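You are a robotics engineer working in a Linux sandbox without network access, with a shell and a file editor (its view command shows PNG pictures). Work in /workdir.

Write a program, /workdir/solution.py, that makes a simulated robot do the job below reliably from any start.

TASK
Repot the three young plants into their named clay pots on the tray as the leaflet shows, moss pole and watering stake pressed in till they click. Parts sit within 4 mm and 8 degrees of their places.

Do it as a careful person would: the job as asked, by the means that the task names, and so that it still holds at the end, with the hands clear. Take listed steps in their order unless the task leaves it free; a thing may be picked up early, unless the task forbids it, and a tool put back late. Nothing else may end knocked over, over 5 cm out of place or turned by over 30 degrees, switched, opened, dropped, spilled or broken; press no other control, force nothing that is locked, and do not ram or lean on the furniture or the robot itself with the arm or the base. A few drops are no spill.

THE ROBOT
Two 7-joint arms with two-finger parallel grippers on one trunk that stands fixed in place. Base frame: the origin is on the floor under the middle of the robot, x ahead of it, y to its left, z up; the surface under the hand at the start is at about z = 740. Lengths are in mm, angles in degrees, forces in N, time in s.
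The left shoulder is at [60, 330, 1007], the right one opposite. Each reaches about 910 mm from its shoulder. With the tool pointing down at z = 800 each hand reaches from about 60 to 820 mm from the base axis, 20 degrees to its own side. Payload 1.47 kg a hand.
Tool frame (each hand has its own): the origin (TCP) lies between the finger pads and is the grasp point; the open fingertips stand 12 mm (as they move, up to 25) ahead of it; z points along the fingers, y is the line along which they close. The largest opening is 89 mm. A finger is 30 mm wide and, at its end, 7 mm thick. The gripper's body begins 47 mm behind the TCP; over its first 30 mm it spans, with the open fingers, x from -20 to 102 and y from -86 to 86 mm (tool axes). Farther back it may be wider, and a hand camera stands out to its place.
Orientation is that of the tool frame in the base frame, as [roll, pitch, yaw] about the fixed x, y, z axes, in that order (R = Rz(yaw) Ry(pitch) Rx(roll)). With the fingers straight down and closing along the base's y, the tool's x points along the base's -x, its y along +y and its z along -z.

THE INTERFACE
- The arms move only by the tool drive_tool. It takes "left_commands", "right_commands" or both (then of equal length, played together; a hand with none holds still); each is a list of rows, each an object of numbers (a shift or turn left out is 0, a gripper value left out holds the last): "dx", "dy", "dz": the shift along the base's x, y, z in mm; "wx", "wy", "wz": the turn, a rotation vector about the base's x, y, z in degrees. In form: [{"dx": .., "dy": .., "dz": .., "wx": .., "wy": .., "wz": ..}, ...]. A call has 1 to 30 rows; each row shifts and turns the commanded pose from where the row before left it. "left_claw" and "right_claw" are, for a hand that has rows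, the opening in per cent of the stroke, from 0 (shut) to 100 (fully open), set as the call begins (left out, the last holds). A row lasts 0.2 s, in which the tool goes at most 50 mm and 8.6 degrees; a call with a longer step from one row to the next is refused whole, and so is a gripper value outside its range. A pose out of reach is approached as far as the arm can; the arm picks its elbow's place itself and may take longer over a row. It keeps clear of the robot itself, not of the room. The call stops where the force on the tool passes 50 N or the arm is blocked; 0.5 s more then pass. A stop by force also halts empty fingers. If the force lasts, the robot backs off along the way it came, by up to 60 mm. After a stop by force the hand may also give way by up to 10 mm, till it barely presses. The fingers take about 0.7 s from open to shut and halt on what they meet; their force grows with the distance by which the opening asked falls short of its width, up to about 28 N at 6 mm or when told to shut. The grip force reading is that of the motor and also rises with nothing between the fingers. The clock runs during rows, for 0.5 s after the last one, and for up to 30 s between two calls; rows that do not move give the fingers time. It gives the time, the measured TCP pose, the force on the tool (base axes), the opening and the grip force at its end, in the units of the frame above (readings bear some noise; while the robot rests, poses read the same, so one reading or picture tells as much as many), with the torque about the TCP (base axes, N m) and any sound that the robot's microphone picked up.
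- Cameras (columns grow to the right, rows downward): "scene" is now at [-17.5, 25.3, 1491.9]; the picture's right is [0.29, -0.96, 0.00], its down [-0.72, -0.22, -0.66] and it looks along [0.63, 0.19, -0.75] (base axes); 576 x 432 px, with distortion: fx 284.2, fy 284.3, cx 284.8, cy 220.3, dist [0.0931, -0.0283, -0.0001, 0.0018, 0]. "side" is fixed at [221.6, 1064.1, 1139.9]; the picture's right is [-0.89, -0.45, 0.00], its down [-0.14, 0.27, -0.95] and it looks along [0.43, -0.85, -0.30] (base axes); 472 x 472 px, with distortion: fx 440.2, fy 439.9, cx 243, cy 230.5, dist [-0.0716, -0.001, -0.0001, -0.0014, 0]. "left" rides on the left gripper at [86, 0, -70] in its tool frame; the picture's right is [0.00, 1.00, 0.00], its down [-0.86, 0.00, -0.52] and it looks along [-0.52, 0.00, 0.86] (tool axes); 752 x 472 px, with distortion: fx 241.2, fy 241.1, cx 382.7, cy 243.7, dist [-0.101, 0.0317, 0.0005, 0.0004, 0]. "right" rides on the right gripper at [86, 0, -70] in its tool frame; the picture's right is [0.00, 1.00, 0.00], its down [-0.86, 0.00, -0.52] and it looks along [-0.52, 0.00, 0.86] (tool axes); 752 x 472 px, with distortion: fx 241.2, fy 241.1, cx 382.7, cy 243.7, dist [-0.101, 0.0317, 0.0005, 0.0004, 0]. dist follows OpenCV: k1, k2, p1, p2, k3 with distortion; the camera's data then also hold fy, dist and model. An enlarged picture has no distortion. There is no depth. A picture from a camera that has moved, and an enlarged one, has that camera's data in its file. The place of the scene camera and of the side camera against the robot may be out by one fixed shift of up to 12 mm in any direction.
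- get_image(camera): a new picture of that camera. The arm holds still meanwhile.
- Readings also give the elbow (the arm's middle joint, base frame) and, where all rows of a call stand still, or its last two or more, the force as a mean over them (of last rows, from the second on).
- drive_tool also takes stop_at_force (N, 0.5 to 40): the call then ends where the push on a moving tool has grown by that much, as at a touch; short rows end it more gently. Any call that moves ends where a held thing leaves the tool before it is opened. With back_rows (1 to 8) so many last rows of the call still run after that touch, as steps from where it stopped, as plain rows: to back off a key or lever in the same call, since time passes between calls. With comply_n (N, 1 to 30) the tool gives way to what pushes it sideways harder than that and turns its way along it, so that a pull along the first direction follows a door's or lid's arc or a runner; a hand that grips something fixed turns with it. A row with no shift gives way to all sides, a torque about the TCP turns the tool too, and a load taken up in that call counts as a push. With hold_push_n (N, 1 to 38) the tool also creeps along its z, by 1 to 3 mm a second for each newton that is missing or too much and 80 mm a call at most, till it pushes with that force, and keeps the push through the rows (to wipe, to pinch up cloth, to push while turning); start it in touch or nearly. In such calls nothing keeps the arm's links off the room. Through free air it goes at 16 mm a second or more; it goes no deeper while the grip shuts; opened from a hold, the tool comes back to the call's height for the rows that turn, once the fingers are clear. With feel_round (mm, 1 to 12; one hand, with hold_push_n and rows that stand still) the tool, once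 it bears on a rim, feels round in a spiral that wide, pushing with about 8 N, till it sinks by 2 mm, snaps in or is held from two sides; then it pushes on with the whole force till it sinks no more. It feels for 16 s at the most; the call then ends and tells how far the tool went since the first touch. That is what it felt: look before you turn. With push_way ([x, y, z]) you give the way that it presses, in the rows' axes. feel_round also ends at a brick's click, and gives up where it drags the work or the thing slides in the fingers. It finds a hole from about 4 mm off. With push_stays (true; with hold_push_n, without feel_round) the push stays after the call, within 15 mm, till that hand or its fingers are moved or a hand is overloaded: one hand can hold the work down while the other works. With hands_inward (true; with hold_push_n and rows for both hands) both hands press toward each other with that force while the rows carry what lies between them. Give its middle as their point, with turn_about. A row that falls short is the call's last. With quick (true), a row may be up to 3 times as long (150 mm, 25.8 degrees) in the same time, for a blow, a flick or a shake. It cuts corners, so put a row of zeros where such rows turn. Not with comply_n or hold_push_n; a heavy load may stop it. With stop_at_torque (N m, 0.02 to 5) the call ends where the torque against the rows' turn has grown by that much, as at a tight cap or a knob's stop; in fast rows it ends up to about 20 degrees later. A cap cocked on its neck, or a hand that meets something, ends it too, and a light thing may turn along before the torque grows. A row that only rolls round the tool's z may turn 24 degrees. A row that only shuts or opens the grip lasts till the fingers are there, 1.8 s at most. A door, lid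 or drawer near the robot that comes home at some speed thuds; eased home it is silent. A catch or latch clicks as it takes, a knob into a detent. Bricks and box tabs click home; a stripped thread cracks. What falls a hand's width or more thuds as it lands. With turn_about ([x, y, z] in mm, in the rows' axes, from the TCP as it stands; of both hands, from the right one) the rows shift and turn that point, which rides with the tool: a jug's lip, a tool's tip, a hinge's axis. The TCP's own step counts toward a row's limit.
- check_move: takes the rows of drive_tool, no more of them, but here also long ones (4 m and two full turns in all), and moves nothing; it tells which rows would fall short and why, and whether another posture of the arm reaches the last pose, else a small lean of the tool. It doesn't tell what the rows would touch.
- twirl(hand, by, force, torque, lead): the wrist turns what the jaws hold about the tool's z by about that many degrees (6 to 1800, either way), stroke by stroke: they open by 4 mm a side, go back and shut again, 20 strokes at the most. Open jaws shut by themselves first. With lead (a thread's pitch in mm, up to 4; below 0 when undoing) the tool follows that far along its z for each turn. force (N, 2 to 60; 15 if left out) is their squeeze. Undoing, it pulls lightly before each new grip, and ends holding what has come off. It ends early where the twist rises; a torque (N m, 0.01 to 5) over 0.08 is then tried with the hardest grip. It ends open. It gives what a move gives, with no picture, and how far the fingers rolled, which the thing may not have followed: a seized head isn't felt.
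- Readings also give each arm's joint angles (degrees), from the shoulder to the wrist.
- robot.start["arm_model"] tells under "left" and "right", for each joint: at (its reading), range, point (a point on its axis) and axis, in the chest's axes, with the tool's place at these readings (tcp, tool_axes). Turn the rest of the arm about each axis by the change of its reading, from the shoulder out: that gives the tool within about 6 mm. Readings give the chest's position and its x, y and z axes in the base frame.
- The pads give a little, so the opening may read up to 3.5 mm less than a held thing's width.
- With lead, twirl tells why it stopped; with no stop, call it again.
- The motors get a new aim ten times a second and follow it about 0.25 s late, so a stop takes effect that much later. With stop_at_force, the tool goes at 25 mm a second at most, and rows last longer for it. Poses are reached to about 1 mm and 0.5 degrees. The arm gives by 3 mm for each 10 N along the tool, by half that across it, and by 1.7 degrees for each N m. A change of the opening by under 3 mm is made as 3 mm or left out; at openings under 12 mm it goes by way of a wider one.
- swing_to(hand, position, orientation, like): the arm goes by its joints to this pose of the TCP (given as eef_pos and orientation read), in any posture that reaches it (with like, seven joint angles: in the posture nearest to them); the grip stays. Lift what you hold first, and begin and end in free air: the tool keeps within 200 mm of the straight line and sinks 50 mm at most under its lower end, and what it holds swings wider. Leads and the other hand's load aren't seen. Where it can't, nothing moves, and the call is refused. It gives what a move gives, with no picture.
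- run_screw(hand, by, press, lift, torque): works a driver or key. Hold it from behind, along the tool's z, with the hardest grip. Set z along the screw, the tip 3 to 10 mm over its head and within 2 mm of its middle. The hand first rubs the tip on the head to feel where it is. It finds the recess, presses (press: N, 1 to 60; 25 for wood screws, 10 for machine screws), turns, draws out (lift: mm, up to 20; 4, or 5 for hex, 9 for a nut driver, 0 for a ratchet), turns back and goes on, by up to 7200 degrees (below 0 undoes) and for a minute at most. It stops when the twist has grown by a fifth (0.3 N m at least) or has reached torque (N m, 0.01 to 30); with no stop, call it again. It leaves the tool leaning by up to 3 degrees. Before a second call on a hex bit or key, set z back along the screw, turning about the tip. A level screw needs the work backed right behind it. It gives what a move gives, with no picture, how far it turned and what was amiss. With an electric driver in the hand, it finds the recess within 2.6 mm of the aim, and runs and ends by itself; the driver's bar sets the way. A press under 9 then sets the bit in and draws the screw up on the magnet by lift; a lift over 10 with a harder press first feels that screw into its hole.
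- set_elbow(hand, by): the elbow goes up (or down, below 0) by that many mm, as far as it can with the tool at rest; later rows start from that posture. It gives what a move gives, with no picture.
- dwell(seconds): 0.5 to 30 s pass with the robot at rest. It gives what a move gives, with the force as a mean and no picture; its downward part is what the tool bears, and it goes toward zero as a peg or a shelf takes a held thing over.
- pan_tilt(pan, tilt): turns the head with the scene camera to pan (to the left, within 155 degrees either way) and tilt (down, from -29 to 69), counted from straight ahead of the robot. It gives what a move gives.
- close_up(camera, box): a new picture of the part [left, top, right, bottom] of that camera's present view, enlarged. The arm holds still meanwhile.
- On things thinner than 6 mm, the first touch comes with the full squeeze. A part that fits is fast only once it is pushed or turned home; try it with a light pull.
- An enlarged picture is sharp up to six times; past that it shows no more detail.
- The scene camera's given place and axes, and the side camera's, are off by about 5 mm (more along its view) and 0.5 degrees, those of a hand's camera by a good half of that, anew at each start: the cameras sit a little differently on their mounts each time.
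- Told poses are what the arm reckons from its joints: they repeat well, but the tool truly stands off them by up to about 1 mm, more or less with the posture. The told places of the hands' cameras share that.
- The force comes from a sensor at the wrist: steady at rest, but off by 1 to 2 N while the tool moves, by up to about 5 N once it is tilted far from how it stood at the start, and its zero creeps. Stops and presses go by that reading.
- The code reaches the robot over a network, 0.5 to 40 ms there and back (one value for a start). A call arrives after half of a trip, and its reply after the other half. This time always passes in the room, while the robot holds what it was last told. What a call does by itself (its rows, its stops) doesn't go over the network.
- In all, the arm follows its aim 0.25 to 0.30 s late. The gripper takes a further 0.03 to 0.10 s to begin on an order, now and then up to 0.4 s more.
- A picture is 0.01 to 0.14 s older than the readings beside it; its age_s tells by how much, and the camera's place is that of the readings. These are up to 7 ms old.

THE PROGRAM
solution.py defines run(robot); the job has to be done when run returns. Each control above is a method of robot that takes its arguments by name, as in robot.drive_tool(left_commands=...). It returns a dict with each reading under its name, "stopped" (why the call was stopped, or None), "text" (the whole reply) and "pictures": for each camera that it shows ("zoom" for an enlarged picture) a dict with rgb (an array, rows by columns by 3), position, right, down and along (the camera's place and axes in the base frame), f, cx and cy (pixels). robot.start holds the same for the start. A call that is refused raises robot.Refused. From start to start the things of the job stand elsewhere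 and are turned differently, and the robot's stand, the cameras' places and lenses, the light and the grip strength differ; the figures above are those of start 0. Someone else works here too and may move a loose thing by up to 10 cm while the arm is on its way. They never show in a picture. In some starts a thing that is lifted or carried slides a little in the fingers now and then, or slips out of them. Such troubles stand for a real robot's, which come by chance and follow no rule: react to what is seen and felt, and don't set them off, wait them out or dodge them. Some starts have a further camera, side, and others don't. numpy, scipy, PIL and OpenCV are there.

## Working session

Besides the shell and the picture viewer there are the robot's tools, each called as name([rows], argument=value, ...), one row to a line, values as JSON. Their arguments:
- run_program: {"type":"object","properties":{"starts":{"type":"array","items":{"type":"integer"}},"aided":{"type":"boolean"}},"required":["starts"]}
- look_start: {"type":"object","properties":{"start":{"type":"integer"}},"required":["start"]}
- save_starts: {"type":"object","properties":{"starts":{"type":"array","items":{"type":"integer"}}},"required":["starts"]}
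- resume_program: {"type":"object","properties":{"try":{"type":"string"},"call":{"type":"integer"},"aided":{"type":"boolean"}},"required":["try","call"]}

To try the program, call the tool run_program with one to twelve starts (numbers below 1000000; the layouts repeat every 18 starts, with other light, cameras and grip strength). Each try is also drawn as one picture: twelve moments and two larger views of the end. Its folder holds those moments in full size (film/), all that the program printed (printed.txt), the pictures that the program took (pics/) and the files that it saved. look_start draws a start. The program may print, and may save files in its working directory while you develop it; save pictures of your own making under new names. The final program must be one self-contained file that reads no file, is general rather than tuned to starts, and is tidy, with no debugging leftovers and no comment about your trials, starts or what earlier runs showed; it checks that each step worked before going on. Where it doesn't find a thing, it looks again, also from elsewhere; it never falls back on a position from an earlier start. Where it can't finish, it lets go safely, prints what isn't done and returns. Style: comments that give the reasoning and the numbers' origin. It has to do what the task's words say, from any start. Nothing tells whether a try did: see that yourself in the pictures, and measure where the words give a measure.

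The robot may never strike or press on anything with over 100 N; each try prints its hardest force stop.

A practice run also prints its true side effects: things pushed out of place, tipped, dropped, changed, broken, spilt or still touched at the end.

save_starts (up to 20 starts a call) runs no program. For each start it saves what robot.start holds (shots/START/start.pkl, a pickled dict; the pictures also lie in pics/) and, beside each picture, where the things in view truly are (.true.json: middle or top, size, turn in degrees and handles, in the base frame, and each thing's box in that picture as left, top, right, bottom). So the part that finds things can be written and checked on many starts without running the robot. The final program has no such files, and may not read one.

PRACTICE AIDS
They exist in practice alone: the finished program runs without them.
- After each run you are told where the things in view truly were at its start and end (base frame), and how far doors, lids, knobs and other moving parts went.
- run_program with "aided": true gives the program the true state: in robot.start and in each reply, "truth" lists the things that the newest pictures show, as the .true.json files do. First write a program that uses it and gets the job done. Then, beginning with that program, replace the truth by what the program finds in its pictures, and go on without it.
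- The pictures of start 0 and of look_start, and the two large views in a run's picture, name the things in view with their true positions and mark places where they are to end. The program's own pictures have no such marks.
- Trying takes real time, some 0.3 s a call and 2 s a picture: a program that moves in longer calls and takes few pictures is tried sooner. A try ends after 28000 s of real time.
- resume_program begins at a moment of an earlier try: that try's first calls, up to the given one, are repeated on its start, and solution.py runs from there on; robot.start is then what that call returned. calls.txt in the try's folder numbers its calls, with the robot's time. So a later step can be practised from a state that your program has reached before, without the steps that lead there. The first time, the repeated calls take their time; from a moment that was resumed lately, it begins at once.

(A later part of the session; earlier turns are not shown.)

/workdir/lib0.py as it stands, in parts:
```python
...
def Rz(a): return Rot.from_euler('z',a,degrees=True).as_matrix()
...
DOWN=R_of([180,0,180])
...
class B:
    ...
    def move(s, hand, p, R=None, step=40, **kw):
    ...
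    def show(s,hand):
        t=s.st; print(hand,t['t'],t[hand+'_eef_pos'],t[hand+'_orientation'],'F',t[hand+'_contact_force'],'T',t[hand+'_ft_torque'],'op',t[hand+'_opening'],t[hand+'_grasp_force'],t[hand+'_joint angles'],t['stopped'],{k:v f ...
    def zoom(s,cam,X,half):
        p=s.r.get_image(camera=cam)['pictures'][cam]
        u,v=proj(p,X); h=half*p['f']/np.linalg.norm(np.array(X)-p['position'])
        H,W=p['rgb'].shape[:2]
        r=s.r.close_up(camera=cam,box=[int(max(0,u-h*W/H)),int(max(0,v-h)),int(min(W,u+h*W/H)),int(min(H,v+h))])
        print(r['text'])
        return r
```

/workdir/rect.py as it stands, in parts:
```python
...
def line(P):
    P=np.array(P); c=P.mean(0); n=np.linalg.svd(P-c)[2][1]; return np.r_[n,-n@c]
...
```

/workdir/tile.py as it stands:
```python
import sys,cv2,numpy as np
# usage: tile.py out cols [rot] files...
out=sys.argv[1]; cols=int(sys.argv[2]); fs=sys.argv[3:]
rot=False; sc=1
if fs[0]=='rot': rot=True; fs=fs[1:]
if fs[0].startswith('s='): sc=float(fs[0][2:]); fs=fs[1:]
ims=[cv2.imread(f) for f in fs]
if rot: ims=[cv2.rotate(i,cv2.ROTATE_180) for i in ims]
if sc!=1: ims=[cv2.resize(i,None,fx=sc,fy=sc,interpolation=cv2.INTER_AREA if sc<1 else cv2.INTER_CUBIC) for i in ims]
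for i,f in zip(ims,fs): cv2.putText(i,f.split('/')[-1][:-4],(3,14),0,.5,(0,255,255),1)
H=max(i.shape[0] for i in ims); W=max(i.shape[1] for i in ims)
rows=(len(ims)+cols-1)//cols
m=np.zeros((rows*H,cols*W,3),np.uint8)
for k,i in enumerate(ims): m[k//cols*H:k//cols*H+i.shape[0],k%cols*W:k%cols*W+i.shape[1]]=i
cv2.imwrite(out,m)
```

run_program(starts=[0], aided=true)

```text
start 0: the program ran to its end; ended at 23 s after 34 calls; force stops 0; side effects: none; picture: runs/004_start0/film.png
truly, at the start (base frame, mm): windowsill tray middle [724.0, 231.0, 750.0], turned -90.0 degrees; terracotta windowsill pot middle [717.0, 583.0, 790.0], turned 16.0 degrees; drain disc middle [582.0, 313.0, 755.0], turned 23.0 degrees; young monstera middle [790.0, -140.0, 861.0], turned -15.0 degrees; cream windowsill pot middle [384.0, 504.0, 790.0], turned -98.0 degrees; drain disc middle [602.0, 227.0, 755.0], turned -93.0 degrees; young money tree middle [679.0, -112.0, 856.0], turned -15.0 degrees; slate windowsill pot middle [430.0, 219.0, 790.0], turned -81.0 degrees; drain disc middle [600.0, 78.0, 755.0], turned -71.0 degrees; young elephant ear middle [568.0, -81.0, 872.0], turned -15.0 degrees; moss pole middle [502.0, 93.0, 857.0], turned -94.0 degrees; watering stake middle [442.0, 97.0, 808.0], turned -94.0 degrees; cane block middle [472.0, 95.0, 759.0], turned -94.0 degrees; nursery pack middle [681.0, -102.0, 777.0], turned -105.0 degrees; cedar slat middle [525.0, -415.0, 750.0], turned -88.0 degrees; cedar slat middle [577.0, -419.0, 750.0], turned -91.0 degrees
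truly, at the end (base frame, mm): windowsill tray middle [724.0, 231.0, 750.0], turned -90.0 degrees; terracotta windowsill pot middle [717.0, 583.0, 790.0], turned 16.0 degrees; drain disc middle [582.0, 313.0, 755.0], turned 23.0 degrees; young monstera middle [790.0, -140.0, 861.0], turned -15.0 degrees; cream windowsill pot middle [384.0, 504.0, 790.0], turned -98.0 degrees; drain disc middle [602.0, 227.0, 755.0], turned -93.0 degrees; young money tree middle [679.0, -112.0, 856.0], turned -15.0 degrees; slate windowsill pot middle [430.0, 219.0, 790.0], turned -81.0 degrees; drain disc middle [600.0, 78.0, 755.0], turned -71.0 degrees; young elephant ear middle [568.0, -81.0, 872.0], turned -15.0 degrees; moss pole middle [502.0, 93.0, 857.0], turned -94.0 degrees; watering stake middle [442.0, 97.0, 808.0], turned -94.0 degrees; cedar slat middle [525.0, -415.0, 750.0], turned -88.0 degrees; cedar slat middle [577.0, -419.0, 750.0], turned -91.0 degrees; cedar slat middle [629.0, -423.0, 750.0], turned -89.0 degrees
right 2.4 [349.1, -450.3, 1099.7] [-179.7, 0.2, 179.8] F [-0.2, -0.3, 0.1] T [0.04, -0.03, 0.0] op 88.8 0.0 [59.0, -59.2, -42.6, 120.6, -37.8, 106.3, -158.4] None {}
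left 5.2 [300.7, 500.1, 1099.7] [-179.8, 0.0, 149.9] F [0.1, -0.1, -0.1] T [0.03, 0.01, 0.0] op 88.8 0.1 [77.4, -84.7, -34.4, 118.1, -50.0, 133.0, -175.4] None {}
left 6.4 [346.3, 569.2, 1064.7] [-179.6, 0.1, 151.2] F [0.5, -0.3, 0.0] T [0.05, 0.08, 0.0] op 88.8 0.1 [101.3, -102.4, -24.0, 110.0, -74.4, 155.6, -175.2] None {}
left 7.9 [345.9, 569.3, 1065.2] [-179.8, 0.1, 151.3] F [0.4, -0.1, 0.0] T [0.01, 0.06, 0.0] op 88.8 0.2 [101.3, -102.3, -24.0, 110.1, -74.5, 155.6, -175.2] None {}
1.92 times; it has an f, cx and cy of its own
left 10.0 [345.9, 569.3, 1065.2] [-179.8, 0.1, 151.3] F [0.3, -0.2, 0.0] T [0.04, 0.05, 0.0] op 44.4 0.1 [101.3, -102.3, -24.0, 110.1, -74.5, 155.6, -175.2] None {}
1.92 times; it has an f, cx and cy of its own
left 12.0 [345.9, 569.3, 1065.2] [-179.8, 0.1, 151.3] F [0.4, -0.1, 0.0] T [0.01, 0.07, 0.0] op 10.3 0.2 [101.3, -102.3, -24.0, 110.1, -74.5, 155.6, -175.2] None {}
1.92 times; it has an f, cx and cy of its own
left 13.8 [345.9, 569.3, 1065.2] [-179.8, 0.1, 151.3] F [0.4, -0.1, 0.1] T [0.01, 0.06, 0.0] op 0.0 22.5 [101.3, -102.3, -24.0, 110.1, -74.5, 155.6, -175.2] None {}
1.92 times; it has an f, cx and cy of its own
left 14.7 [345.9, 569.3, 1065.2] [-179.8, 0.1, 151.3] F [0.3, -0.1, 0.0] T [0.01, 0.04, 0.0] op 0.0 22.9 [101.3, -102.3, -24.0, 110.1, -74.5, 155.6, -175.2] None {}
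left 16.9 [345.9, 569.3, 1065.2] [-179.8, 0.1, 151.3] F [0.3, -0.1, -0.1] T [0.02, 0.05, -0.01] op 88.8 0.0 [101.3, -102.3, -24.0, 110.1, -74.5, 155.6, -175.2] None {}
1.92 times; it has an f, cx and cy of its own
left 18.9 [345.9, 569.3, 1065.2] [-179.8, 0.1, 151.3] F [0.4, -0.1, 0.0] T [0.01, 0.06, 0.0] op 44.9 0.0 [101.3, -102.3, -24.0, 110.1, -74.5, 155.6, -175.2] None {}
1.92 times; it has an f, cx and cy of its own
left 20.9 [345.9, 569.3, 1065.2] [-179.8, 0.1, 151.3] F [0.3, -0.2, 0.0] T [0.02, 0.06, 0.0] op 10.8 0.1 [101.3, -102.3, -24.0, 110.1, -74.5, 155.6, -175.2] None {}
1.92 times; it has an f, cx and cy of its own
left 22.7 [345.9, 569.3, 1065.2] [-179.8, 0.1, 151.3] F [0.3, -0.2, 0.0] T [0.02, 0.05, 0.0] op 0.0 22.6 [101.3, -102.3, -24.0, 110.1, -74.5, 155.6, -175.2] None {}
1.92 times; it has an f, cx and cy of its own
1.01 times; it has an f, cx and cy of its own
```

```bash
cd /workdir; cat > kin0.py <<'E'
import numpy as np, pickle
from scipy.spatial.transform import Rotation as Rot
def rodr(a,th):
    K=np.array([[0,-a[2],a[1]],[a[2],0,-a[0]],[-a[1],a[0],0]]); return np.eye(3)+np.sin(th)*K+(1-np.cos(th))*K@K
def fk(m,q):
    R=np.eye(3); t=np.zeros(3); pts=[]; axs=[]
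    for i in range(7):
        a=np.array(m['axis'][i]); a=a/np.linalg.norm(a); p=np.array(m['point'][i])
        pts.append(R@p+t); axs.append(R@a)
        Ri=rodr(a,np.radians(q[i]-m['at'][i])); t=t+R@(p-Ri@p); R=R@Ri
    return R@np.array(m['tcp'])+t, R@np.array(m['tool_axes']).T, np.array(pts), np.array(axs)
if __name__=='__main__':
    np.set_printoptions(precision=2,suppress=True,linewidth=150)
    for s in (0,5):
        d=pickle.load(open(f'shots/{s}/start.pkl','rb'))
        for h in ('left','right'):
            m=d['arm_model'][h]
            p,R,pts,axs=fk(m,np.zeros(7)); print(h,p); print(R); print(np.c_[pts,axs])
    d=pickle.load(open(f'shots/0/start.pkl','rb'))
    for h,q in (('left',[101.3, -102.3, -24.0, 110.1, -74.5, 155.6, -175.2]),('right',[30.4, 47.6, -43.8, 20.7, 37.7, 125.5, -164.3]),('left',[152.6, -36.4, -118.8, 66.4, -26.7, 102.1, -152.9])):
        p,R,pts,axs=fk(d['arm_model'][h],q); print(p+d['chest position'],Rot.from_matrix(R).as_euler('xyz',degrees=True))
E
python3 kin0.py; Z=(runs/004_start0/pics/*zoom.png);  python3 tile.py a.png 4 s=0.8 ${Z[@]:0:4} runs/004_start0/pics/000_side.png ${Z[8]}; python3 tile.py b.png 2 runs/004_start0/pics/0[012]?_left.png
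```

```text
left [-41.23 330.07 882.3 ]
[[-1.  0. -0.]
 [-0. -1.  0.]
 [-0.  0.  1.]]
[[ 60.   330.     0.     0.     0.    -1.  ]
 [ 60.   330.     0.     0.     1.     0.  ]
 [ 59.94 329.99 293.01   0.    -0.    -1.  ]
 [112.47 329.93 293.01  -0.     1.    -0.  ]
 [ 34.93 330.01 635.47   0.    -0.    -1.  ]
 [ 34.93 330.01 635.47  -0.     1.    -0.  ]
 [-41.17 330.04 732.5    0.    -0.    -1.  ]]
right [ -41.   -330.12  882.25]
[[-1. -0.  0.]
 [ 0. -1. -0.]
 [ 0. -0.  1.]]
[[  60.   -330.      0.      0.      0.      1.  ]
 [  60.   -330.      0.      0.      1.      0.  ]
 [  60.   -330.03  292.97    0.      0.      1.  ]
 [ 112.44 -330.01  292.99    0.      1.      0.  ]
 [  34.95 -330.04  635.52    0.     -0.      1.  ]
 [  34.95 -330.04  635.52   -0.      1.      0.  ]
 [ -41.03 -330.06  732.44    0.     -0.      1.  ]]
left [-41.12 330.02 882.28]
[[-1. -0. -0.]
 [ 0. -1.  0.]
 [-0.  0.  1.]]
[[ 60.   330.     0.     0.     0.    -1.  ]
 [ 60.   330.     0.    -0.     1.     0.  ]
 [ 59.98 329.96 292.96   0.     0.    -1.  ]
 [112.45 330.   293.05   0.     1.    -0.  ]
 [ 34.98 330.03 635.57   0.    -0.    -1.  ]
 [ 34.98 330.03 635.57   0.     1.    -0.  ]
 [-41.08 330.04 732.48   0.    -0.    -1.  ]]
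right [ -41.09 -329.99  882.29]
[[-1. -0. -0.]
 [ 0. -1.  0.]
 [-0.  0.  1.]]
[[  60.   -330.      0.      0.      0.      1.  ]
 [  60.   -330.      0.     -0.      1.      0.  ]
 [  59.94 -330.04  293.02   -0.      0.      1.  ]
 [ 112.46 -330.1   292.97   -0.      1.     -0.  ]
 [  34.86 -330.    635.47   -0.      0.      1.  ]
 [  34.86 -330.    635.47   -0.      1.     -0.  ]
 [ -41.13 -330.    732.49   -0.      0.      1.  ]]
[ 345.82  569.36 1065.18] [-179.79    0.08  151.24]
[ 576.8  -104.79 1129.9 ] [ 179.93   -9.59 -179.6 ]
[ 599.48  230.28 1059.93] [-179.74   -9.81 -179.71]
```

View /workdir/a.png

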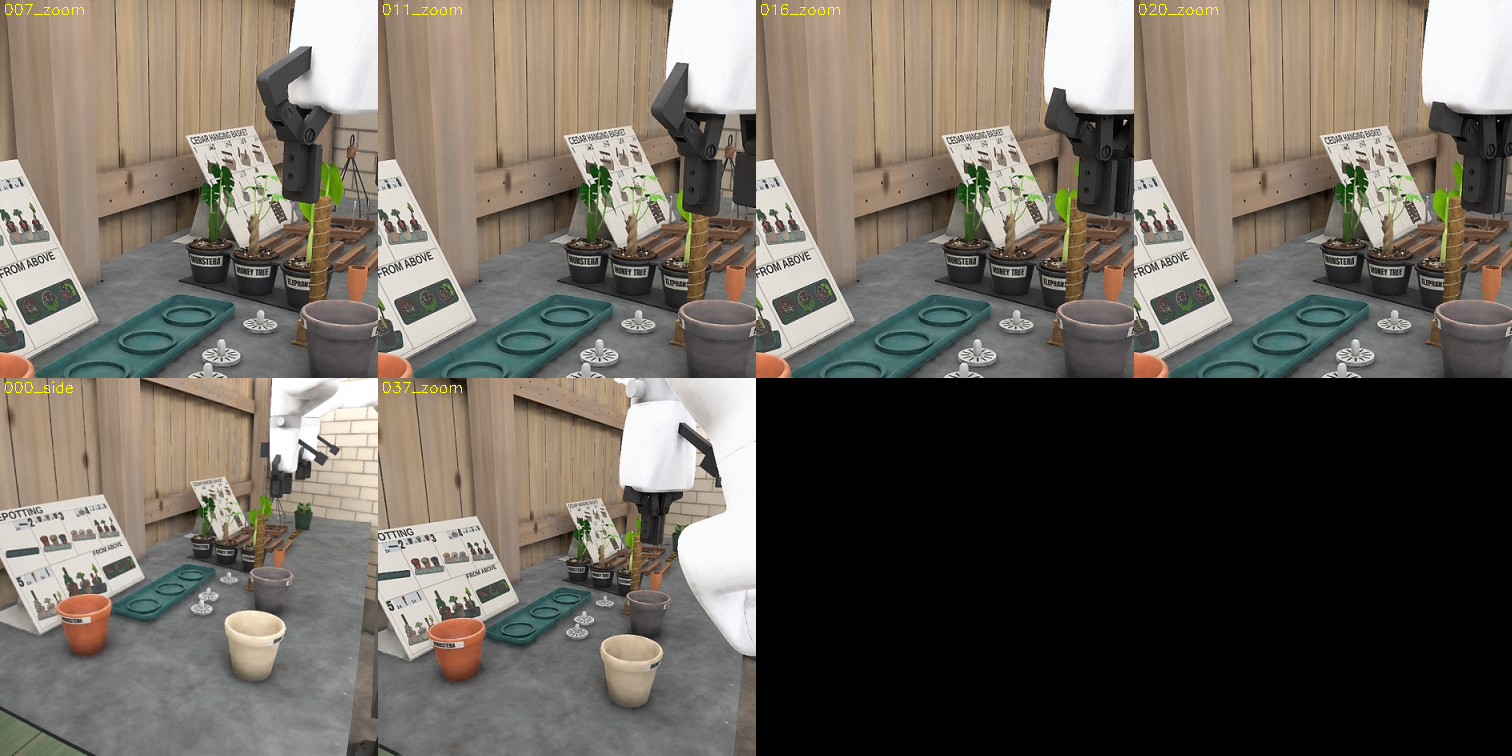

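```bash
cd /workdir; cat lib0.py > solution.py; cat >> solution.py <<'E'
def run(robot):
    b=B(robot)
    b.move('right',[350,-450,1100])
    P=np.array([450,400,1040.])
    b.move('left',P,Rz(19)@DOWN)
    for yaw in (19,109):
        b.move('left',P,Rz(yaw)@DOWN)
        for c in (100,40,12):
            b.st=robot.drive_tool(left_commands=[{}]*5,left_claw=c); b.show('left')
            b.zoom('side',np.array(P)+[0,0,70],110)
        b.zoom('side',np.array(P)+[0,0,170],220)
    b.move('left',[350,450,1100],Rz(60)@DOWN)
    # leaves
    b.st=robot.drive_tool(right_commands=[{}]*5,right_claw=0)
    b.move('right',[555,-230,1000],Rz(90)@DOWN)
    b.move('right',[555,-230,960],Rz(90)@DOWN)
    for k in range(14):
        b.st=robot.drive_tool(right_commands=[{'dy':5}]*2+[{}]*2,stop_at_force=3); b.show('right')
        r=robot.get_image(camera='side')
        print([ (t['centre'],t['tilt']) for t in r['truth'] if 'eleph' in t['name']])
        if b.st['stopped']: break
    b.zoom('side',[568,-81,930],120)
    b.zoom('scene',[568,-81,930],120)
E
```

```text
(no output)
```

run_program(starts=[0], aided=true)

```text
start 0: the program ran to its end; ended at 48 s after 62 calls; force stops 0; side effects: none; picture: runs/005_start0/film.png
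truly, at the start (base frame, mm): windowsill tray middle [724.0, 231.0, 750.0], turned -90.0 degrees; terracotta windowsill pot middle [717.0, 583.0, 790.0], turned 16.0 degrees; drain disc middle [582.0, 313.0, 755.0], turned 23.0 degrees; young monstera middle [790.0, -140.0, 861.0], turned -15.0 degrees; cream windowsill pot middle [384.0, 504.0, 790.0], turned -98.0 degrees; drain disc middle [602.0, 227.0, 755.0], turned -93.0 degrees; young money tree middle [679.0, -112.0, 856.0], turned -15.0 degrees; slate windowsill pot middle [430.0, 219.0, 790.0], turned -81.0 degrees; drain disc middle [600.0, 78.0, 755.0], turned -71.0 degrees; young elephant ear middle [568.0, -81.0, 872.0], turned -15.0 degrees; moss pole middle [502.0, 93.0, 857.0], turned -94.0 degrees; watering stake middle [442.0, 97.0, 808.0], turned -94.0 degrees; cane block middle [472.0, 95.0, 759.0], turned -94.0 degrees; nursery pack middle [681.0, -102.0, 777.0], turned -105.0 degrees; cedar slat middle [525.0, -415.0, 750.0], turned -88.0 degrees; cedar slat middle [577.0, -419.0, 750.0], turned -91.0 degrees
truly, at the end (base frame, mm): windowsill tray middle [724.0, 231.0, 750.0], turned -90.0 degrees; terracotta windowsill pot middle [717.0, 583.0, 790.0], turned 16.0 degrees; drain disc middle [582.0, 313.0, 755.0], turned 23.0 degrees; young monstera middle [790.0, -140.0, 861.0], turned -15.0 degrees; cream windowsill pot middle [384.0, 504.0, 790.0], turned -98.0 degrees; drain disc middle [602.0, 227.0, 755.0], turned -93.0 degrees; young money tree middle [679.0, -112.0, 856.0], turned -15.0 degrees; slate windowsill pot middle [430.0, 219.0, 790.0], turned -81.0 degrees; drain disc middle [600.0, 78.0, 755.0], turned -71.0 degrees; young elephant ear middle [568.0, -81.0,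 872.0], turned -15.0 degrees; moss pole middle [502.0, 93.0, 857.0], turned -94.0 degrees; watering stake middle [442.0, 97.0, 808.0], turned -94.0 degrees; nursery pack middle [681.0, -102.0, 777.0], turned -105.0 degrees; cane block middle [472.0, 95.0, 759.0], turned -94.0 degrees; cedar slat middle [525.0, -415.0, 750.0], turned -88.0 degrees; cedar slat middle [577.0, -419.0, 750.0], turned -91.0 degrees
1.0, 872.0], 0)]
right 32.8 [485.6, -274.3, 1033.3] [180.0, -0.1, -120.3] F [-0.3, -0.2, -0.1] T [0.03, -0.05, 0.0] op 0.0 22.8 [142.2, -100.9, -35.1, 107.4, -83.9, 145.5, -172.5] None {}
[([568.0, -81.0, 872.0], 0)]
right 34.1 [485.4, -263.8, 1033.1] [180.0, -0.1, -120.3] F [-0.1, -0.2, 0.1] T [0.03, -0.02, -0.01] op 0.0 23.1 [143.1, -100.4, -35.8, 107.3, -83.6, 144.7, -171.4] None {}
[([568.0, -81.0, 872.0], 0)]
right 35.5 [485.1, -254.0, 1033.3] [180.0, -0.1, -120.3] F [-0.5, 0.0, 0.4] T [0.01, -0.08, -0.01] op 0.0 22.6 [143.8, -99.9, -36.4, 107.0, -83.4, 144.0, -170.5] None {}
[([568.0, -81.0, 872.0], 0)]
right 36.9 [485.5, -244.5, 1033.2] [180.0, -0.1, -120.3] F [-0.2, 0.1, 0.4] T [-0.02, -0.03, -0.01] op 0.0 22.7 [145.5, -100.1, -36.3, 106.7, -84.0, 144.2, -169.5] None {}
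[([568.0, -81.0, 872.0], 0)]
right 38.3 [485.6, -234.5, 1032.9] [180.0, -0.1, -120.3] F [-0.5, 0.4, 0.3] T [-0.06, -0.07, -0.01] op 0.0 22.0 [146.4, -99.5, -37.0, 106.3, -83.9, 143.4, -168.7] None {}
[([568.0, -81.0, 872.0], 0)]
right 39.7 [485.7, -224.0, 1032.9] [180.0, 0.0, -120.3] F [-0.2, -0.1, -0.1] T [0.01, -0.03, -0.01] op 0.0 22.7 [147.2, -98.9, -37.6, 105.9, -83.8, 142.7, -167.9] None {}
[([568.0, -81.0, 872.0], 0)]
right 41.1 [485.5, -214.2, 1032.9] [180.0, 0.0, -120.3] F [-0.2, 0.1, 0.2] T [-0.01, -0.04, 0.0] op 0.0 23.4 [148.1, -98.4, -38.3, 105.6, -83.7, 142.0, -167.1] None {}
[([568.0, -81.0, 872.0], 0)]
right 42.5 [485.6, -204.3, 1033.1] [180.0, 0.0, -120.3] F [-0.2, 0.1, 0.3] T [-0.02, -0.04, -0.01] op 0.0 22.5 [149.8, -98.4, -38.2, 105.0, -84.3, 142.1, -166.3] None {}
[([568.0, -81.0, 872.0], 0)]
right 43.9 [485.1, -194.0, 1032.8] [180.0, 0.0, -120.3] F [-0.1, -0.1, 0.1] T [0.01, -0.02, -0.01] op 0.0 22.2 [150.6, -97.8, -38.9, 104.6, -84.2, 141.3, -165.4] None {}
[([568.0, -81.0, 872.0], 0)]
right 45.3 [485.7, -183.9, 1032.8] [180.0, 0.0, -120.3] F [-0.1, 0.0, 0.2] T [-0.01, -0.02, -0.01] op 0.0 22.3 [149.7, -95.7, -41.5, 104.1, -82.6, 138.3, -165.2] None {}
[([568.0, -81.0, 872.0], 0)]
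right 46.7 [485.2, -173.5, 1032.7] [180.0, 0.0, -120.2] F [-0.4, 0.1, 0.0] T [-0.02, -0.06, -0.01] op 0.0 23.4 [150.6, -95.0, -42.2, 103.5, -82.5, 137.6, -164.5] None {}
[([568.0, -81.0, 872.0], 0)]
right 48.1 [485.4, -164.0, 1033.0] [180.0, 0.0, -120.3] F [-0.1, 0.2, 0.0] T [-0.03, -0.01, 0.0] op 0.0 23.0 [151.6, -94.4, -42.9, 102.9, -82.5, 136.8, -163.9] None {}
[([568.0, -81.0, 872.0], 0)]
5.35 times; it has an f, cx and cy of its own
5.27 times; it has an f, cx and cy of its own
```

```bash
cd /workdir; head -12 runs/005_start0/printed.txt | cut -c1-200; cat > grip.py <<'E'
import cv2,numpy as np,json,glob
from lib0 import *
Z=sorted(glob.glob('runs/005_start0/pics/*zoom.png'))
outs=[]
for k in (0,1,2,3,4,6,7):
    f=Z[k]; c=json.load(open(f[:-4]+'.json')); im=cv2.imread(f); c={a:(np.array(b) if isinstance(b,list) else b) for a,b in c.items()}
    R=Rz(19 if k<4 else 109)@DOWN; P=np.array([450,400,1040.])
    big=k in(3,7); S=1.25 if big else 2.5
    u=R[:,0] if k<4 else R[:,1]
    a,z=np.meshgrid((np.arange(560)-280)/S,(np.arange(520)-(450 if not big else 480))/S)
    X=P+a[...,None]*u+z[...,None]*R[:,2]; d=X-c['position']
    mx=c['cx']+c['f']*(d@c['right'])/(d@c['along']); my=c['cy']+c['f']*(d@c['down'])/(d@c['along'])
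    o=cv2.remap(im,mx.astype('f4'),my.astype('f4'),cv2.INTER_CUBIC); o=(255*(o/255.)**.7).astype('u1')
    st=40 if big else 20
    for g in range(-400,400,st):
        x=int(280+g*S); y=int((450 if not big else 480)+g*S)
        ov=o.copy(); cv2.line(ov,(x,0),(x,520),(255,0,0) if g else (0,0,255),1); cv2.line(ov,(0,y),(560,y),(255,0,0) if g else (0,0,255),1); o=cv2.addWeighted(o,.6,ov,.4,0)
        cv2.putText(o,str(g),(x+1,515),0,.35,(0,255,255),1); cv2.putText(o,str(g),(1,y-1),0,.35,(0,255,255),1)
    outs.append(o)
cv2.imwrite('a.png',np.vstack([np.hstack([outs[0],outs[2],outs[3]]),np.hstack([outs[4],outs[5],outs[6]])]))
E
python3 grip.py
```

```text
right 2.6 [349.1, -450.6, 1099.5] [-179.7, 0.2, 179.8] F [-0.3, 0.0, 0.0] T [0.01, -0.05, 0.01] op 88.8 0.1 [58.7, -59.0, -42.6, 120.6, -37.6, 106.2, -158.7] None {}
left 4.8 [450.7, 400.2, 1040.3] [-179.8, -0.1, -160.8] F [0.1, -0.4, 0.0] T [0.06, 0.02, 0.0] op 88.8 0.0 [25.2, -18.8, -30.6, 121.0, -9.5, 75.5, -162.5] None {}
left 5.7 [450.0, 399.6, 1040.3] [179.7, -0.1, -161.4] F [0.2, -0.2, 0.0] T [0.02, 0.02, 0.0] op 88.8 0.1 [25.2, -18.9, -30.3, 121.1, -10.0, 75.7, -162.5] None {}
left 7.3 [450.0, 399.6, 1040.3] [179.7, -0.1, -161.4] F [0.2, 0.0, 0.1] T [0.0, 0.02, 0.0] op 88.8 0.2 [25.2, -18.9, -30.3, 121.1, -10.0, 75.7, -162.5] None {}
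3.32 times; it has an f, cx and cy of its own
left 9.3 [450.0, 399.6, 1040.3] [179.7, -0.1, -161.4] F [0.2, -0.1, 0.0] T [0.01, 0.02, 0.01] op 35.5 0.1 [25.2, -18.9, -30.3, 121.1, -10.0, 75.7, -162.5] None {}
3.32 times; it has an f, cx and cy of its own
left 11.3 [450.0, 399.6, 1040.3] [179.7, -0.1, -161.4] F [0.2, -0.1, -0.2] T [0.02, 0.02, 0.0] op 10.3 0.2 [25.2, -18.9, -30.3, 121.1, -10.0, 75.7, -162.5] None {}
3.32 times; it has an f, cx and cy of its own
1.66 times; it has an f, cx and cy of its own
left 14.6 [450.0, 399.6, 1039.7] [180.0, 0.3, -70.8] F [-0.1, -0.1, -0.1] T [0.01, -0.03, 0.0] op 10.3 0.0 [11.7, -17.0, -18.9, 121.4, -6.0, 75.0, -75.6] None {}
left 16.8 [450.0, 399.7, 1039.6] [179.9, 0.3, -70.8] F [0.0, -0.2, -0.2] T [0.03, 0.0, 0.0] op 88.8 0.0 [11.7, -17.0, -18.9, 121.4, -6.0, 75.0, -75.6] None {}
```

View /workdir/a.png

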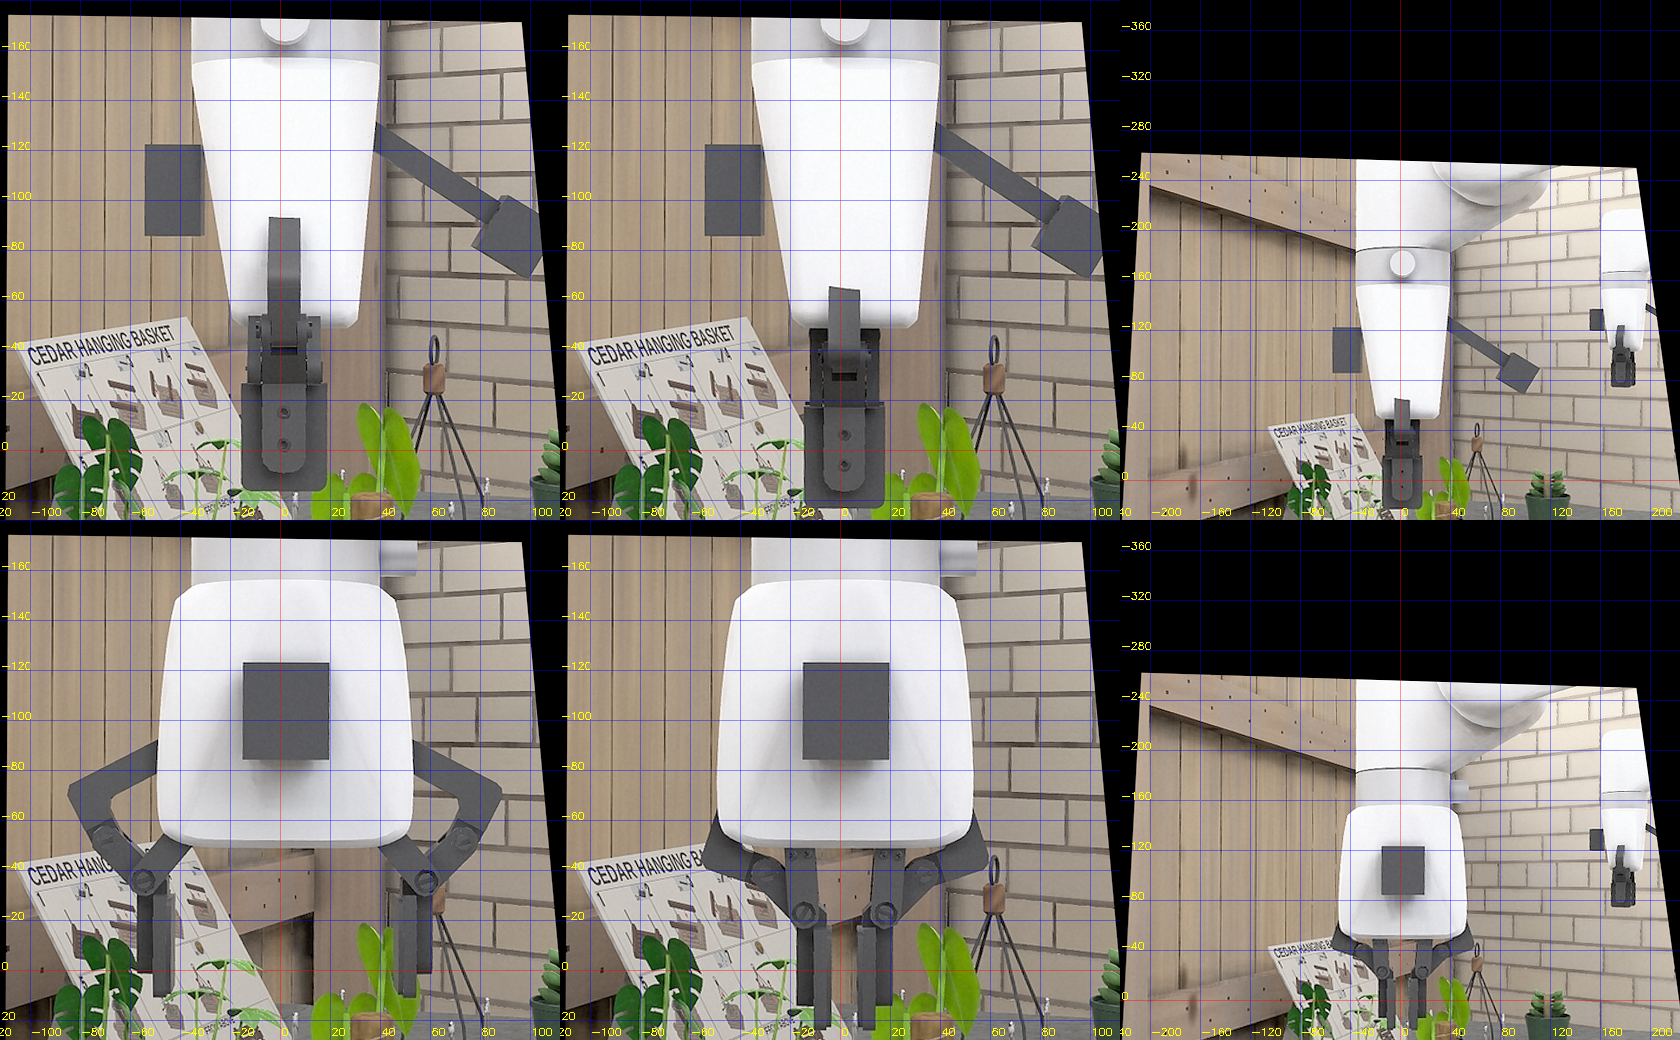

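```bash
cd /workdir; cat lib0.py > solution.py; cat >> solution.py <<'E'
def run(robot):
    b=B(robot)
    def tr(n,cam='side'):
        r=robot.get_image(camera=cam)
        print([ (t['centre'],t['yaw'],t['tilt']) for t in r['truth'] if n in t['name']])
    b.st=robot.drive_tool(right_commands=[{}]*5,right_claw=0)
    b.move('right',[545,-230,1040],DOWN)
    b.move('right',[545,-190,960],DOWN)
    b.st=robot.drive_tool(right_commands=[{'dy':5}]*18+[{}]*2,stop_at_force=2); b.show('right')
    tr('eleph')
    b.zoom('side',[568,-81,930],120)
    b.move('right',[545,-230,960],DOWN)
    b.move('right',[450,-350,1060],DOWN)
    b.st=robot.drive_tool(left_commands=[{}]*5,left_claw=13)
    b.move('left',[430,219,1000],Rz(90)@DOWN)
    b.move('left',[430,219,840])
    b.st=robot.drive_tool(left_commands=[{'dz':-3}]*25+[{}]*2,stop_at_force=3); b.show('left')
    tr('slate')
    b.zoom('side',[430,219,840],120)
    b.move('left',[430,219,1000])
E
```

```text
(no output)
```

run_program(starts=[0], aided=true)

```text
start 0: the program ran to its end; ended at 23 s after 17 calls; force stops 0; side effects: none; picture: runs/006_start0/film.png
truly, at the start (base frame, mm): windowsill tray middle [724.0, 231.0, 750.0], turned -90.0 degrees; terracotta windowsill pot middle [717.0, 583.0, 790.0], turned 16.0 degrees; drain disc middle [582.0, 313.0, 755.0], turned 23.0 degrees; young monstera middle [790.0, -140.0, 861.0], turned -15.0 degrees; cream windowsill pot middle [384.0, 504.0, 790.0], turned -98.0 degrees; drain disc middle [602.0, 227.0, 755.0], turned -93.0 degrees; young money tree middle [679.0, -112.0, 856.0], turned -15.0 degrees; slate windowsill pot middle [430.0, 219.0, 790.0], turned -81.0 degrees; drain disc middle [600.0, 78.0, 755.0], turned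 -71.0 degrees; young elephant ear middle [568.0, -81.0, 872.0], turned -15.0 degrees; moss pole middle [502.0, 93.0, 857.0], turned -94.0 degrees; watering stake middle [442.0, 97.0, 808.0], turned -94.0 degrees; cane block middle [472.0, 95.0, 759.0], turned -94.0 degrees; nursery pack middle [681.0, -102.0, 777.0], turned -105.0 degrees; cedar slat middle [525.0, -415.0, 750.0], turned -88.0 degrees; cedar slat middle [577.0, -419.0, 750.0], turned -91.0 degrees
truly, at the end (base frame, mm): windowsill tray middle [724.0, 231.0, 750.0], turned -90.0 degrees; terracotta windowsill pot middle [717.0, 583.0, 790.0], turned 16.0 degrees; drain disc middle [582.0, 313.0, 755.0], turned 23.0 degrees; young monstera middle [790.0, -140.0, 861.0], turned -15.0 degrees; cream windowsill pot middle [384.0, 504.0, 790.0], turned -98.0 degrees; drain disc middle [602.0, 227.0, 755.0], turned -93.0 degrees; young money tree middle [679.0, -112.0, 856.0], turned -15.0 degrees; slate windowsill pot middle [430.0, 219.0, 790.0], turned -81.0 degrees; drain disc middle [600.0, 78.0, 755.0], turned -71.0 degrees; young elephant ear middle [568.0, -81.0, 872.0], turned -15.0 degrees; moss pole middle [502.0, 93.0, 857.0], turned -94.0 degrees; watering stake middle [442.0, 97.0, 808.0], turned -94.0 degrees; cane block middle [472.0, 95.0, 759.0], turned -94.0 degrees; cedar slat middle [525.0, -415.0, 750.0], turned -88.0 degrees; cedar slat middle [577.0, -419.0, 750.0], turned -91.0 degrees; cedar slat middle [629.0, -423.0, 750.0], turned -89.0 degrees
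right 3.8 [544.6, -230.4, 1040.4] [-180.0, 0.0, 180.0] F [-0.7, -0.2, 0.6] T [0.0, -0.1, -0.01] op 0.0 22.6 [79.4, 8.9, -72.5, 101.2, 8.6, 76.2, -175.0] None {}
right 5.2 [545.0, -189.7, 959.5] [-180.0, 0.0, -179.9] F [-0.1, -0.1, 0.0] T [0.02, -0.03, 0.0] op 0.0 22.9 [75.9, 15.4, -65.2, 109.3, 15.4, 64.9, -175.2] None {}
right 8.0 [545.2, -142.4, 959.3] [-180.0, 0.0, 180.0] F [-0.4, 0.1, -0.1] T [-0.02, -0.06, 0.0] op 0.0 22.5 [76.4, 19.3, -62.3, 105.4, 18.7, 66.5, -172.2] stopped in row 11 (right hand): the force on the tool changed by as much as was asked; the commanded pose now lies on the row's line, as far along as the tool got {}
[([568.0, -81.0, 872.0], -15.0, 0)]
5.35 times; it has an f, cx and cy of its own
right 9.4 [544.5, -230.5, 960.3] [-180.0, 0.0, 180.0] F [-0.6, 0.3, 0.0] T [-0.04, -0.08, -0.01] op 0.0 22.4 [68.1, 9.7, -59.7, 111.8, 9.4, 63.5, -175.4] None {}
right 11.2 [450.1, -350.4, 1059.1] [180.0, 0.2, 180.0] F [-0.4, 0.3, 0.0] T [-0.04, -0.06, -0.01] op 0.0 22.5 [58.9, -29.6, -48.7, 118.6, -22.0, 82.3, -162.8] None {}
left 16.5 [430.3, 218.7, 999.5] [-179.9, -0.1, -90.1] F [0.2, -0.2, 0.2] T [0.04, 0.03, 0.0] op 12.0 0.0 [25.6, -17.4, -8.0, 129.1, -2.5, 68.0, -71.2] None {}
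left 18.1 [429.6, 218.9, 840.2] [-179.9, -0.1, -90.1] F [0.2, -0.4, -0.1] T [0.06, 0.02, 0.0] op 12.0 0.0 [25.3, -3.9, -8.6, 144.6, -0.8, 39.2, -72.8] None {}
left 21.3 [430.1, 219.1, 806.6] [-179.9, -0.1, -90.1] F [0.4, -0.4, 0.2] T [0.05, 0.05, 0.0] op 12.0 0.1 [25.2, 1.3, -8.5, 145.8, 0.5, 32.8, -73.9] stopped in row 13 (left hand): the force on the tool changed by as much as was asked; the commanded pose now lies on the row's line, as far along as the tool got {}
[([430.0, 219.0, 790.0], -81.0, 0)]
4.04 times; it has an f, cx and cy of its own
left 23.1 [429.4, 218.8, 999.8] [-179.8, -0.1, -90.1] F [0.2, -0.2, 0.0] T [0.03, 0.02, -0.01] op 12.0 0.0 [24.4, -17.6, -6.9, 129.3, -2.2, 67.9, -71.5] None {}
```

```bash
mkdir -p /workdir/src; cd /workdir; cat > src/10_geometry.py <<'E'
import cv2
import numpy as np
from scipy import ndimage
from scipy.optimize import least_squares
from scipy.spatial import cKDTree
from scipy.spatial.transform import Rotation

UP = np.array([0.0, 0.0, 1.0])


# ---------------------------------------------------------------- poses (4 x 4, mm)

def rot(axis, degrees):
    return Rotation.from_rotvec(np.radians(degrees) * np.asarray(axis, float)).as_matrix()


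def rot_z(degrees):
    c, s = np.cos(np.radians(degrees)), np.sin(np.radians(degrees))
    return np.array([[c, -s, 0], [s, c, 0], [0, 0, 1.0]])


def pose(position=(0, 0, 0), axes=None):
    T = np.eye(4)
    T[:3, 3] = position
    if axes is not None:
        T[:3, :3] = axes
    return T


def upright(x, y, z, yaw=0.0):
    return pose((x, y, z), rot_z(yaw))


def inverse(T):
    return pose(-T[:3, :3].T @ T[:3, 3], T[:3, :3].T)


def apply(T, points):
    return np.asarray(points, float) @ T[:3, :3].T + T[:3, 3]


def shifted(T, by):
    return pose(T[:3, 3] + by, T[:3, :3])


def yaw_of(T):
    return np.degrees(np.arctan2(T[1, 0] - T[0, 1], T[0, 0] + T[1, 1]))


def lean_of(T):
    return np.degrees(np.arccos(np.clip(T[2, 2], -1, 1)))


def turn_between(A, B):
    """Rotation vector (degrees, base axes) that takes the axes of A to those of B."""
    return Rotation.from_matrix(B[:3, :3] @ A[:3, :3].T).as_rotvec(degrees=True)


def wrap(angle, period=360.0):
    return (angle + period / 2) % period - period / 2


def unit(v):
    return v / np.maximum(np.linalg.norm(v, axis=-1, keepdims=True), 1e-12)


def norm(v):
    return float(np.linalg.norm(v))


def heading(degrees):
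    return np.array([np.cos(np.radians(degrees)), np.sin(np.radians(degrees)), 0.0])


def bearing(v):
    return np.degrees(np.arctan2(v[1], v[0]))


def tool_axes(azimuth, tilt, roll=0.0):
    """Fingers leaning by tilt from straight down toward azimuth. At roll 0 they close level
    and the camera is on the near, lower side; at roll 180 it is on top."""
    return rot_z(azimuth) @ rot((0, 1, 0), -tilt) @ rot_z(roll) @ np.diag([-1.0, 1.0, -1.0])


def ring(radius, z=0.0, count=48, centre=(0, 0)):
    a = np.arange(count) * 2 * np.pi / count
    return np.c_[centre[0] + radius * np.cos(a), centre[1] + radius * np.sin(a), np.full(count, float(z))]
E
cat > src/20_arm.py <<'E'


# ---------------------------------------------------------------- arm kinematics

class Kinematics:
    """Closed-form inverse kinematics from robot.start["arm_model"]. With all readings at zero the
    arm stands straight up, its joints alternately along z and y, so five lengths describe it."""

    def __init__(self, model, chest):
        turn, shift = np.eye(3), np.zeros(3)
        points, axes = [], []
        for point, axis, reading in zip(np.array(model["point"]), unit(np.array(model["axis"])), model["at"]):
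            points.append(turn @ point + shift)
            axes.append(turn @ axis)
            back = rot(axis, -reading)
            shift, turn = shift + turn @ (point - back @ point), turn @ back
        tcp = turn @ model["tcp"] + shift
        self.sign = np.round(np.sum(axes, axis=1))
        self.shoulder = points[0] + chest
        self.upper, self.fore, self.hand = ((b - a) * (1, 0, 1) for a, b in
                                            ((points[0], points[3]), (points[3], points[5]), (points[5], tcp)))
        self.flange = np.round(turn @ np.array(model["tool_axes"]).T)
        self.limits = np.array(model["range"], float)
        self.stretch = norm(self.upper) + norm(self.fore)

    def solve(self, tools, step=4.0):
        """All postures for n tool poses, with the last joint sampled every step degrees.
        Gives joint angles, elbows, wrists and forearm axes [n, m, .] and a cost [n, m], inf if unusable."""
        tools = np.asarray(tools).reshape(-1, 4, 4)
        last = np.radians(np.arange(-168.0, 168.1, step))
        c, s = np.cos(last)[None, :, None], np.sin(last)[None, :, None]
        plain = tools[:, :3, :3] @ self.flange.T
        x7, y7, z6 = (plain[:, None, :, k] for k in range(3))
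        x6, y6 = c * x7 - s * y7, s * x7 + c * y7
        wrist = tools[:, None, :3, 3] - self.hand[0] * x6 - self.hand[2] * z6
        span = np.linalg.norm(wrist - self.shoulder, axis=-1)
        line = (wrist - self.shoulder) / span[..., None]
        a, b = norm(self.upper), norm(self.fore)
        bend = np.arccos(np.clip((span ** 2 - a * a - b * b) / (2 * a * b), -1, 1))
        upper_angle, fore_angle = (np.arctan2(v[0], v[2]) for v in (self.upper, self.fore))
        q4 = bend + upper_angle - fore_angle
        # Angles in the plane of the arm, from the upper arm's axis: the line to the wrist, then the forearm's axis.
        line_angle = upper_angle + np.arctan2(b * np.sin(bend), a + b * np.cos(bend))
        cone = q4 - line_angle
        # The forearm's axis lies on a cone round that line and has to be square to joint 6: two swivels do that.
        along = np.sum(y6 * line, axis=-1)
        e1 = unit(y6 - along[..., None] * line)
        e2 = np.cross(line, e1)
        swivel = -along / np.maximum(np.tan(cone) * np.sqrt(np.maximum(1 - along ** 2, 0)), 1e-9)
        usable = (np.abs(swivel) <= 1) & (span < self.stretch) & (cone < np.pi / 2)
        swivel = np.clip(swivel, -1, 1)[..., None]
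        results = []
        for branch in (1, -1):
            inward = swivel * e1 + branch * np.sqrt(1 - swivel ** 2) * e2
            y3 = np.cross(line, inward)
            cl, sl = np.cos(line_angle)[..., None], np.sin(line_angle)[..., None]
            z3, x3 = cl * line - sl * inward, sl * line + cl * inward
            z5 = np.cos(cone)[..., None] * line + np.sin(cone)[..., None] * inward
            x5, x4 = np.cross(y6, z5), np.cross(y3, z5)
            q5 = np.arctan2(np.sum(x5 * y3, -1), np.sum(x5 * x4, -1))
            q6 = np.arctan2(np.sum(z6 * x5, -1), np.sum(z6 * z5, -1))
            for lean in (1, -1):
                q1 = np.arctan2(lean * z3[..., 1], lean * z3[..., 0])
                q2 = lean * np.arccos(np.clip(z3[..., 2], -1, 1))
                q3 = np.arctan2(lean * y3[..., 2], -lean * x3[..., 2])
                q = np.degrees(np.stack([q1, q2, q3, q4, q5, q6, last + 0 * q1], -1)) * self.sign
                elbow = self.shoulder + self.upper[0] * x3 + self.upper[2] * z3
                margin = np.minimum(q - self.limits[:, 0], self.limits[:, 1] - q).min(-1)
                # Elbow up (its plane near upright), joints off their stops, and some reach in hand.
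                level = unit(np.cross(UP, line))
                swung = np.degrees(np.arccos(np.clip(np.sum(y3 * level, -1), -1, 1)))
                spare = self.stretch - span
                cost = ((swung / 40) ** 2 + (np.maximum(35 - margin, 0) / 15) ** 2
                        + (np.maximum(45 - spare, 0) / 22) ** 2 + (q[..., 0] / 200) ** 2)
                good = usable & (margin > 8) & (spare > 4) & (swung < 85) & (q[..., 5] > -60)
                results.append((q, elbow, wrist, z5, np.where(good, cost, np.inf)))
        return [np.concatenate(part, axis=1) for part in zip(*results)]

    def best(self, tools):
        """The most comfortable posture for each tool pose: (angles, elbow, wrist, forearm axis, cost)."""
        parts = self.solve(tools)
        pick = np.argmin(parts[-1], axis=1)
        return [part[np.arange(len(pick)), pick] for part in parts]
E
cat > t_kin.py <<'E'
exec(open('src/10_geometry.py').read()+open('src/20_arm.py').read())
import pickle,kin0,time
np.set_printoptions(precision=1,suppress=True,linewidth=150)
d=pickle.load(open('shots/0/start.pkl','rb'))
for h,sg in (('left',1),('right',-1)):
    K=Kinematics(d['arm_model'][h],np.array(d['chest position'])); print(K.sign,K.upper,K.fore,K.hand,K.stretch)
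    Ts=[pose((435,157*sg,1043),tool_axes(0,0,0)),pose((430,219*sg,999),tool_axes(90*sg,0,0)),pose((730,200*sg,890),tool_axes(-90*sg,45,180)),pose((730,200*sg,890),tool_axes(-90*sg,45,0)),pose((800,-100*sg,890),tool_axes(-20*sg,70,180))]
    q,e,w,z,c=K.best(Ts)
    for i,T in enumerate(Ts):
        p,R,pts,_=kin0.fk(d['arm_model'][h],q[i]); print(q[i],c[i].round(2),p+d['chest position']-T[:3,3],np.abs(R-T[:3,:3]).max().round(3),e[i],pts[3]+d['chest position'])
t=time.time(); K.best(Ts*200); print(time.time()-t)
E
python3 t_kin.py; python3 tile.py b.png 2 runs/004_start0/pics/0{08,21}_left.png 2>/dev/null || ls runs/004_start0/pics/*left.png
```

```text
[-1.  1. -1.  1. -1.  1. -1.] [ 52.5  -0.  293. ] [-77.5   0.  342.5] [-76.2   0.  246.8] 648.7980199457743
[  74.6  -18.4  -43.2  117.6  -12.9   76.3 -144. ] 0.38 [-0.   0.1 -0. ] 0.0 [  79.6  393.9 1297.2] [  79.6  393.9 1297.2]
[  5.9 -17.4   9.6 129.2   3.1  68.  -76. ] 0.01 [-0.  0.  0.] 0.0 [  20.9  325.3 1302.2] [  20.8  325.3 1302.2]
[  -7.    49.4    7.8   66.4   41.6   71.8 -108. ] 0.02 [-0. -0.  0.] 0.0 [ 315.1  354.3 1158.5] [ 315.1  354.2 1158.5]
[-7.  49.4  7.8 66.4 41.6 71.8 72. ] 0.02 [-0.1  0.1 -0.1] 0.0 [ 315.1  354.3 1158.5] [ 315.1  354.2 1158.5]
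[ 46.9  71.2 -24.2  61.4  29.2 -17.2  -0. ] 0.56 [0.  0.1 0. ] 0.0 [ 275.7  131.  1056.1] [ 275.7  131.  1056. ]
[1. 1. 1. 1. 1. 1. 1.] [ 52.4  -0.  293. ] [-77.5  -0.  342.5] [-76.   -0.  246.7] 648.827654299173
[  74.7  -18.4  -43.3  117.6  -12.9   76.4 -144. ] 0.38 [0.1 0.  0. ] 0.0 [  79.7 -393.8 1297.1] [  79.7 -393.8 1297.1]
[  6.  -17.4   9.6 129.2   3.1  68.  -76. ] 0.01 [ 0.1 -0.1 -0. ] 0.0 [  21.  -325.2 1302.2] [  21.  -325.3 1302.2]
[  -7.    49.4    7.7   66.3   41.6   71.8 -108. ] 0.02 [ 0.1 -0.1 -0. ] 0.0 [ 315.2 -354.1 1158.2] [ 315.2 -354.1 1158.2]
[-7.  49.4  7.7 66.3 41.6 71.8 72. ] 0.02 [-0.  -0.1  0. ] 0.0 [ 315.2 -354.1 1158.2] [ 315.2 -354.1 1158.2]
[ 46.9  71.2 -24.2  61.4  29.1 -17.2   0. ] 0.55 [ 0.1 -0.1 -0. ] 0.0 [ 275.8 -131.  1056.2] [ 275.8 -131.  1056.2]
0.25362205505371094
```

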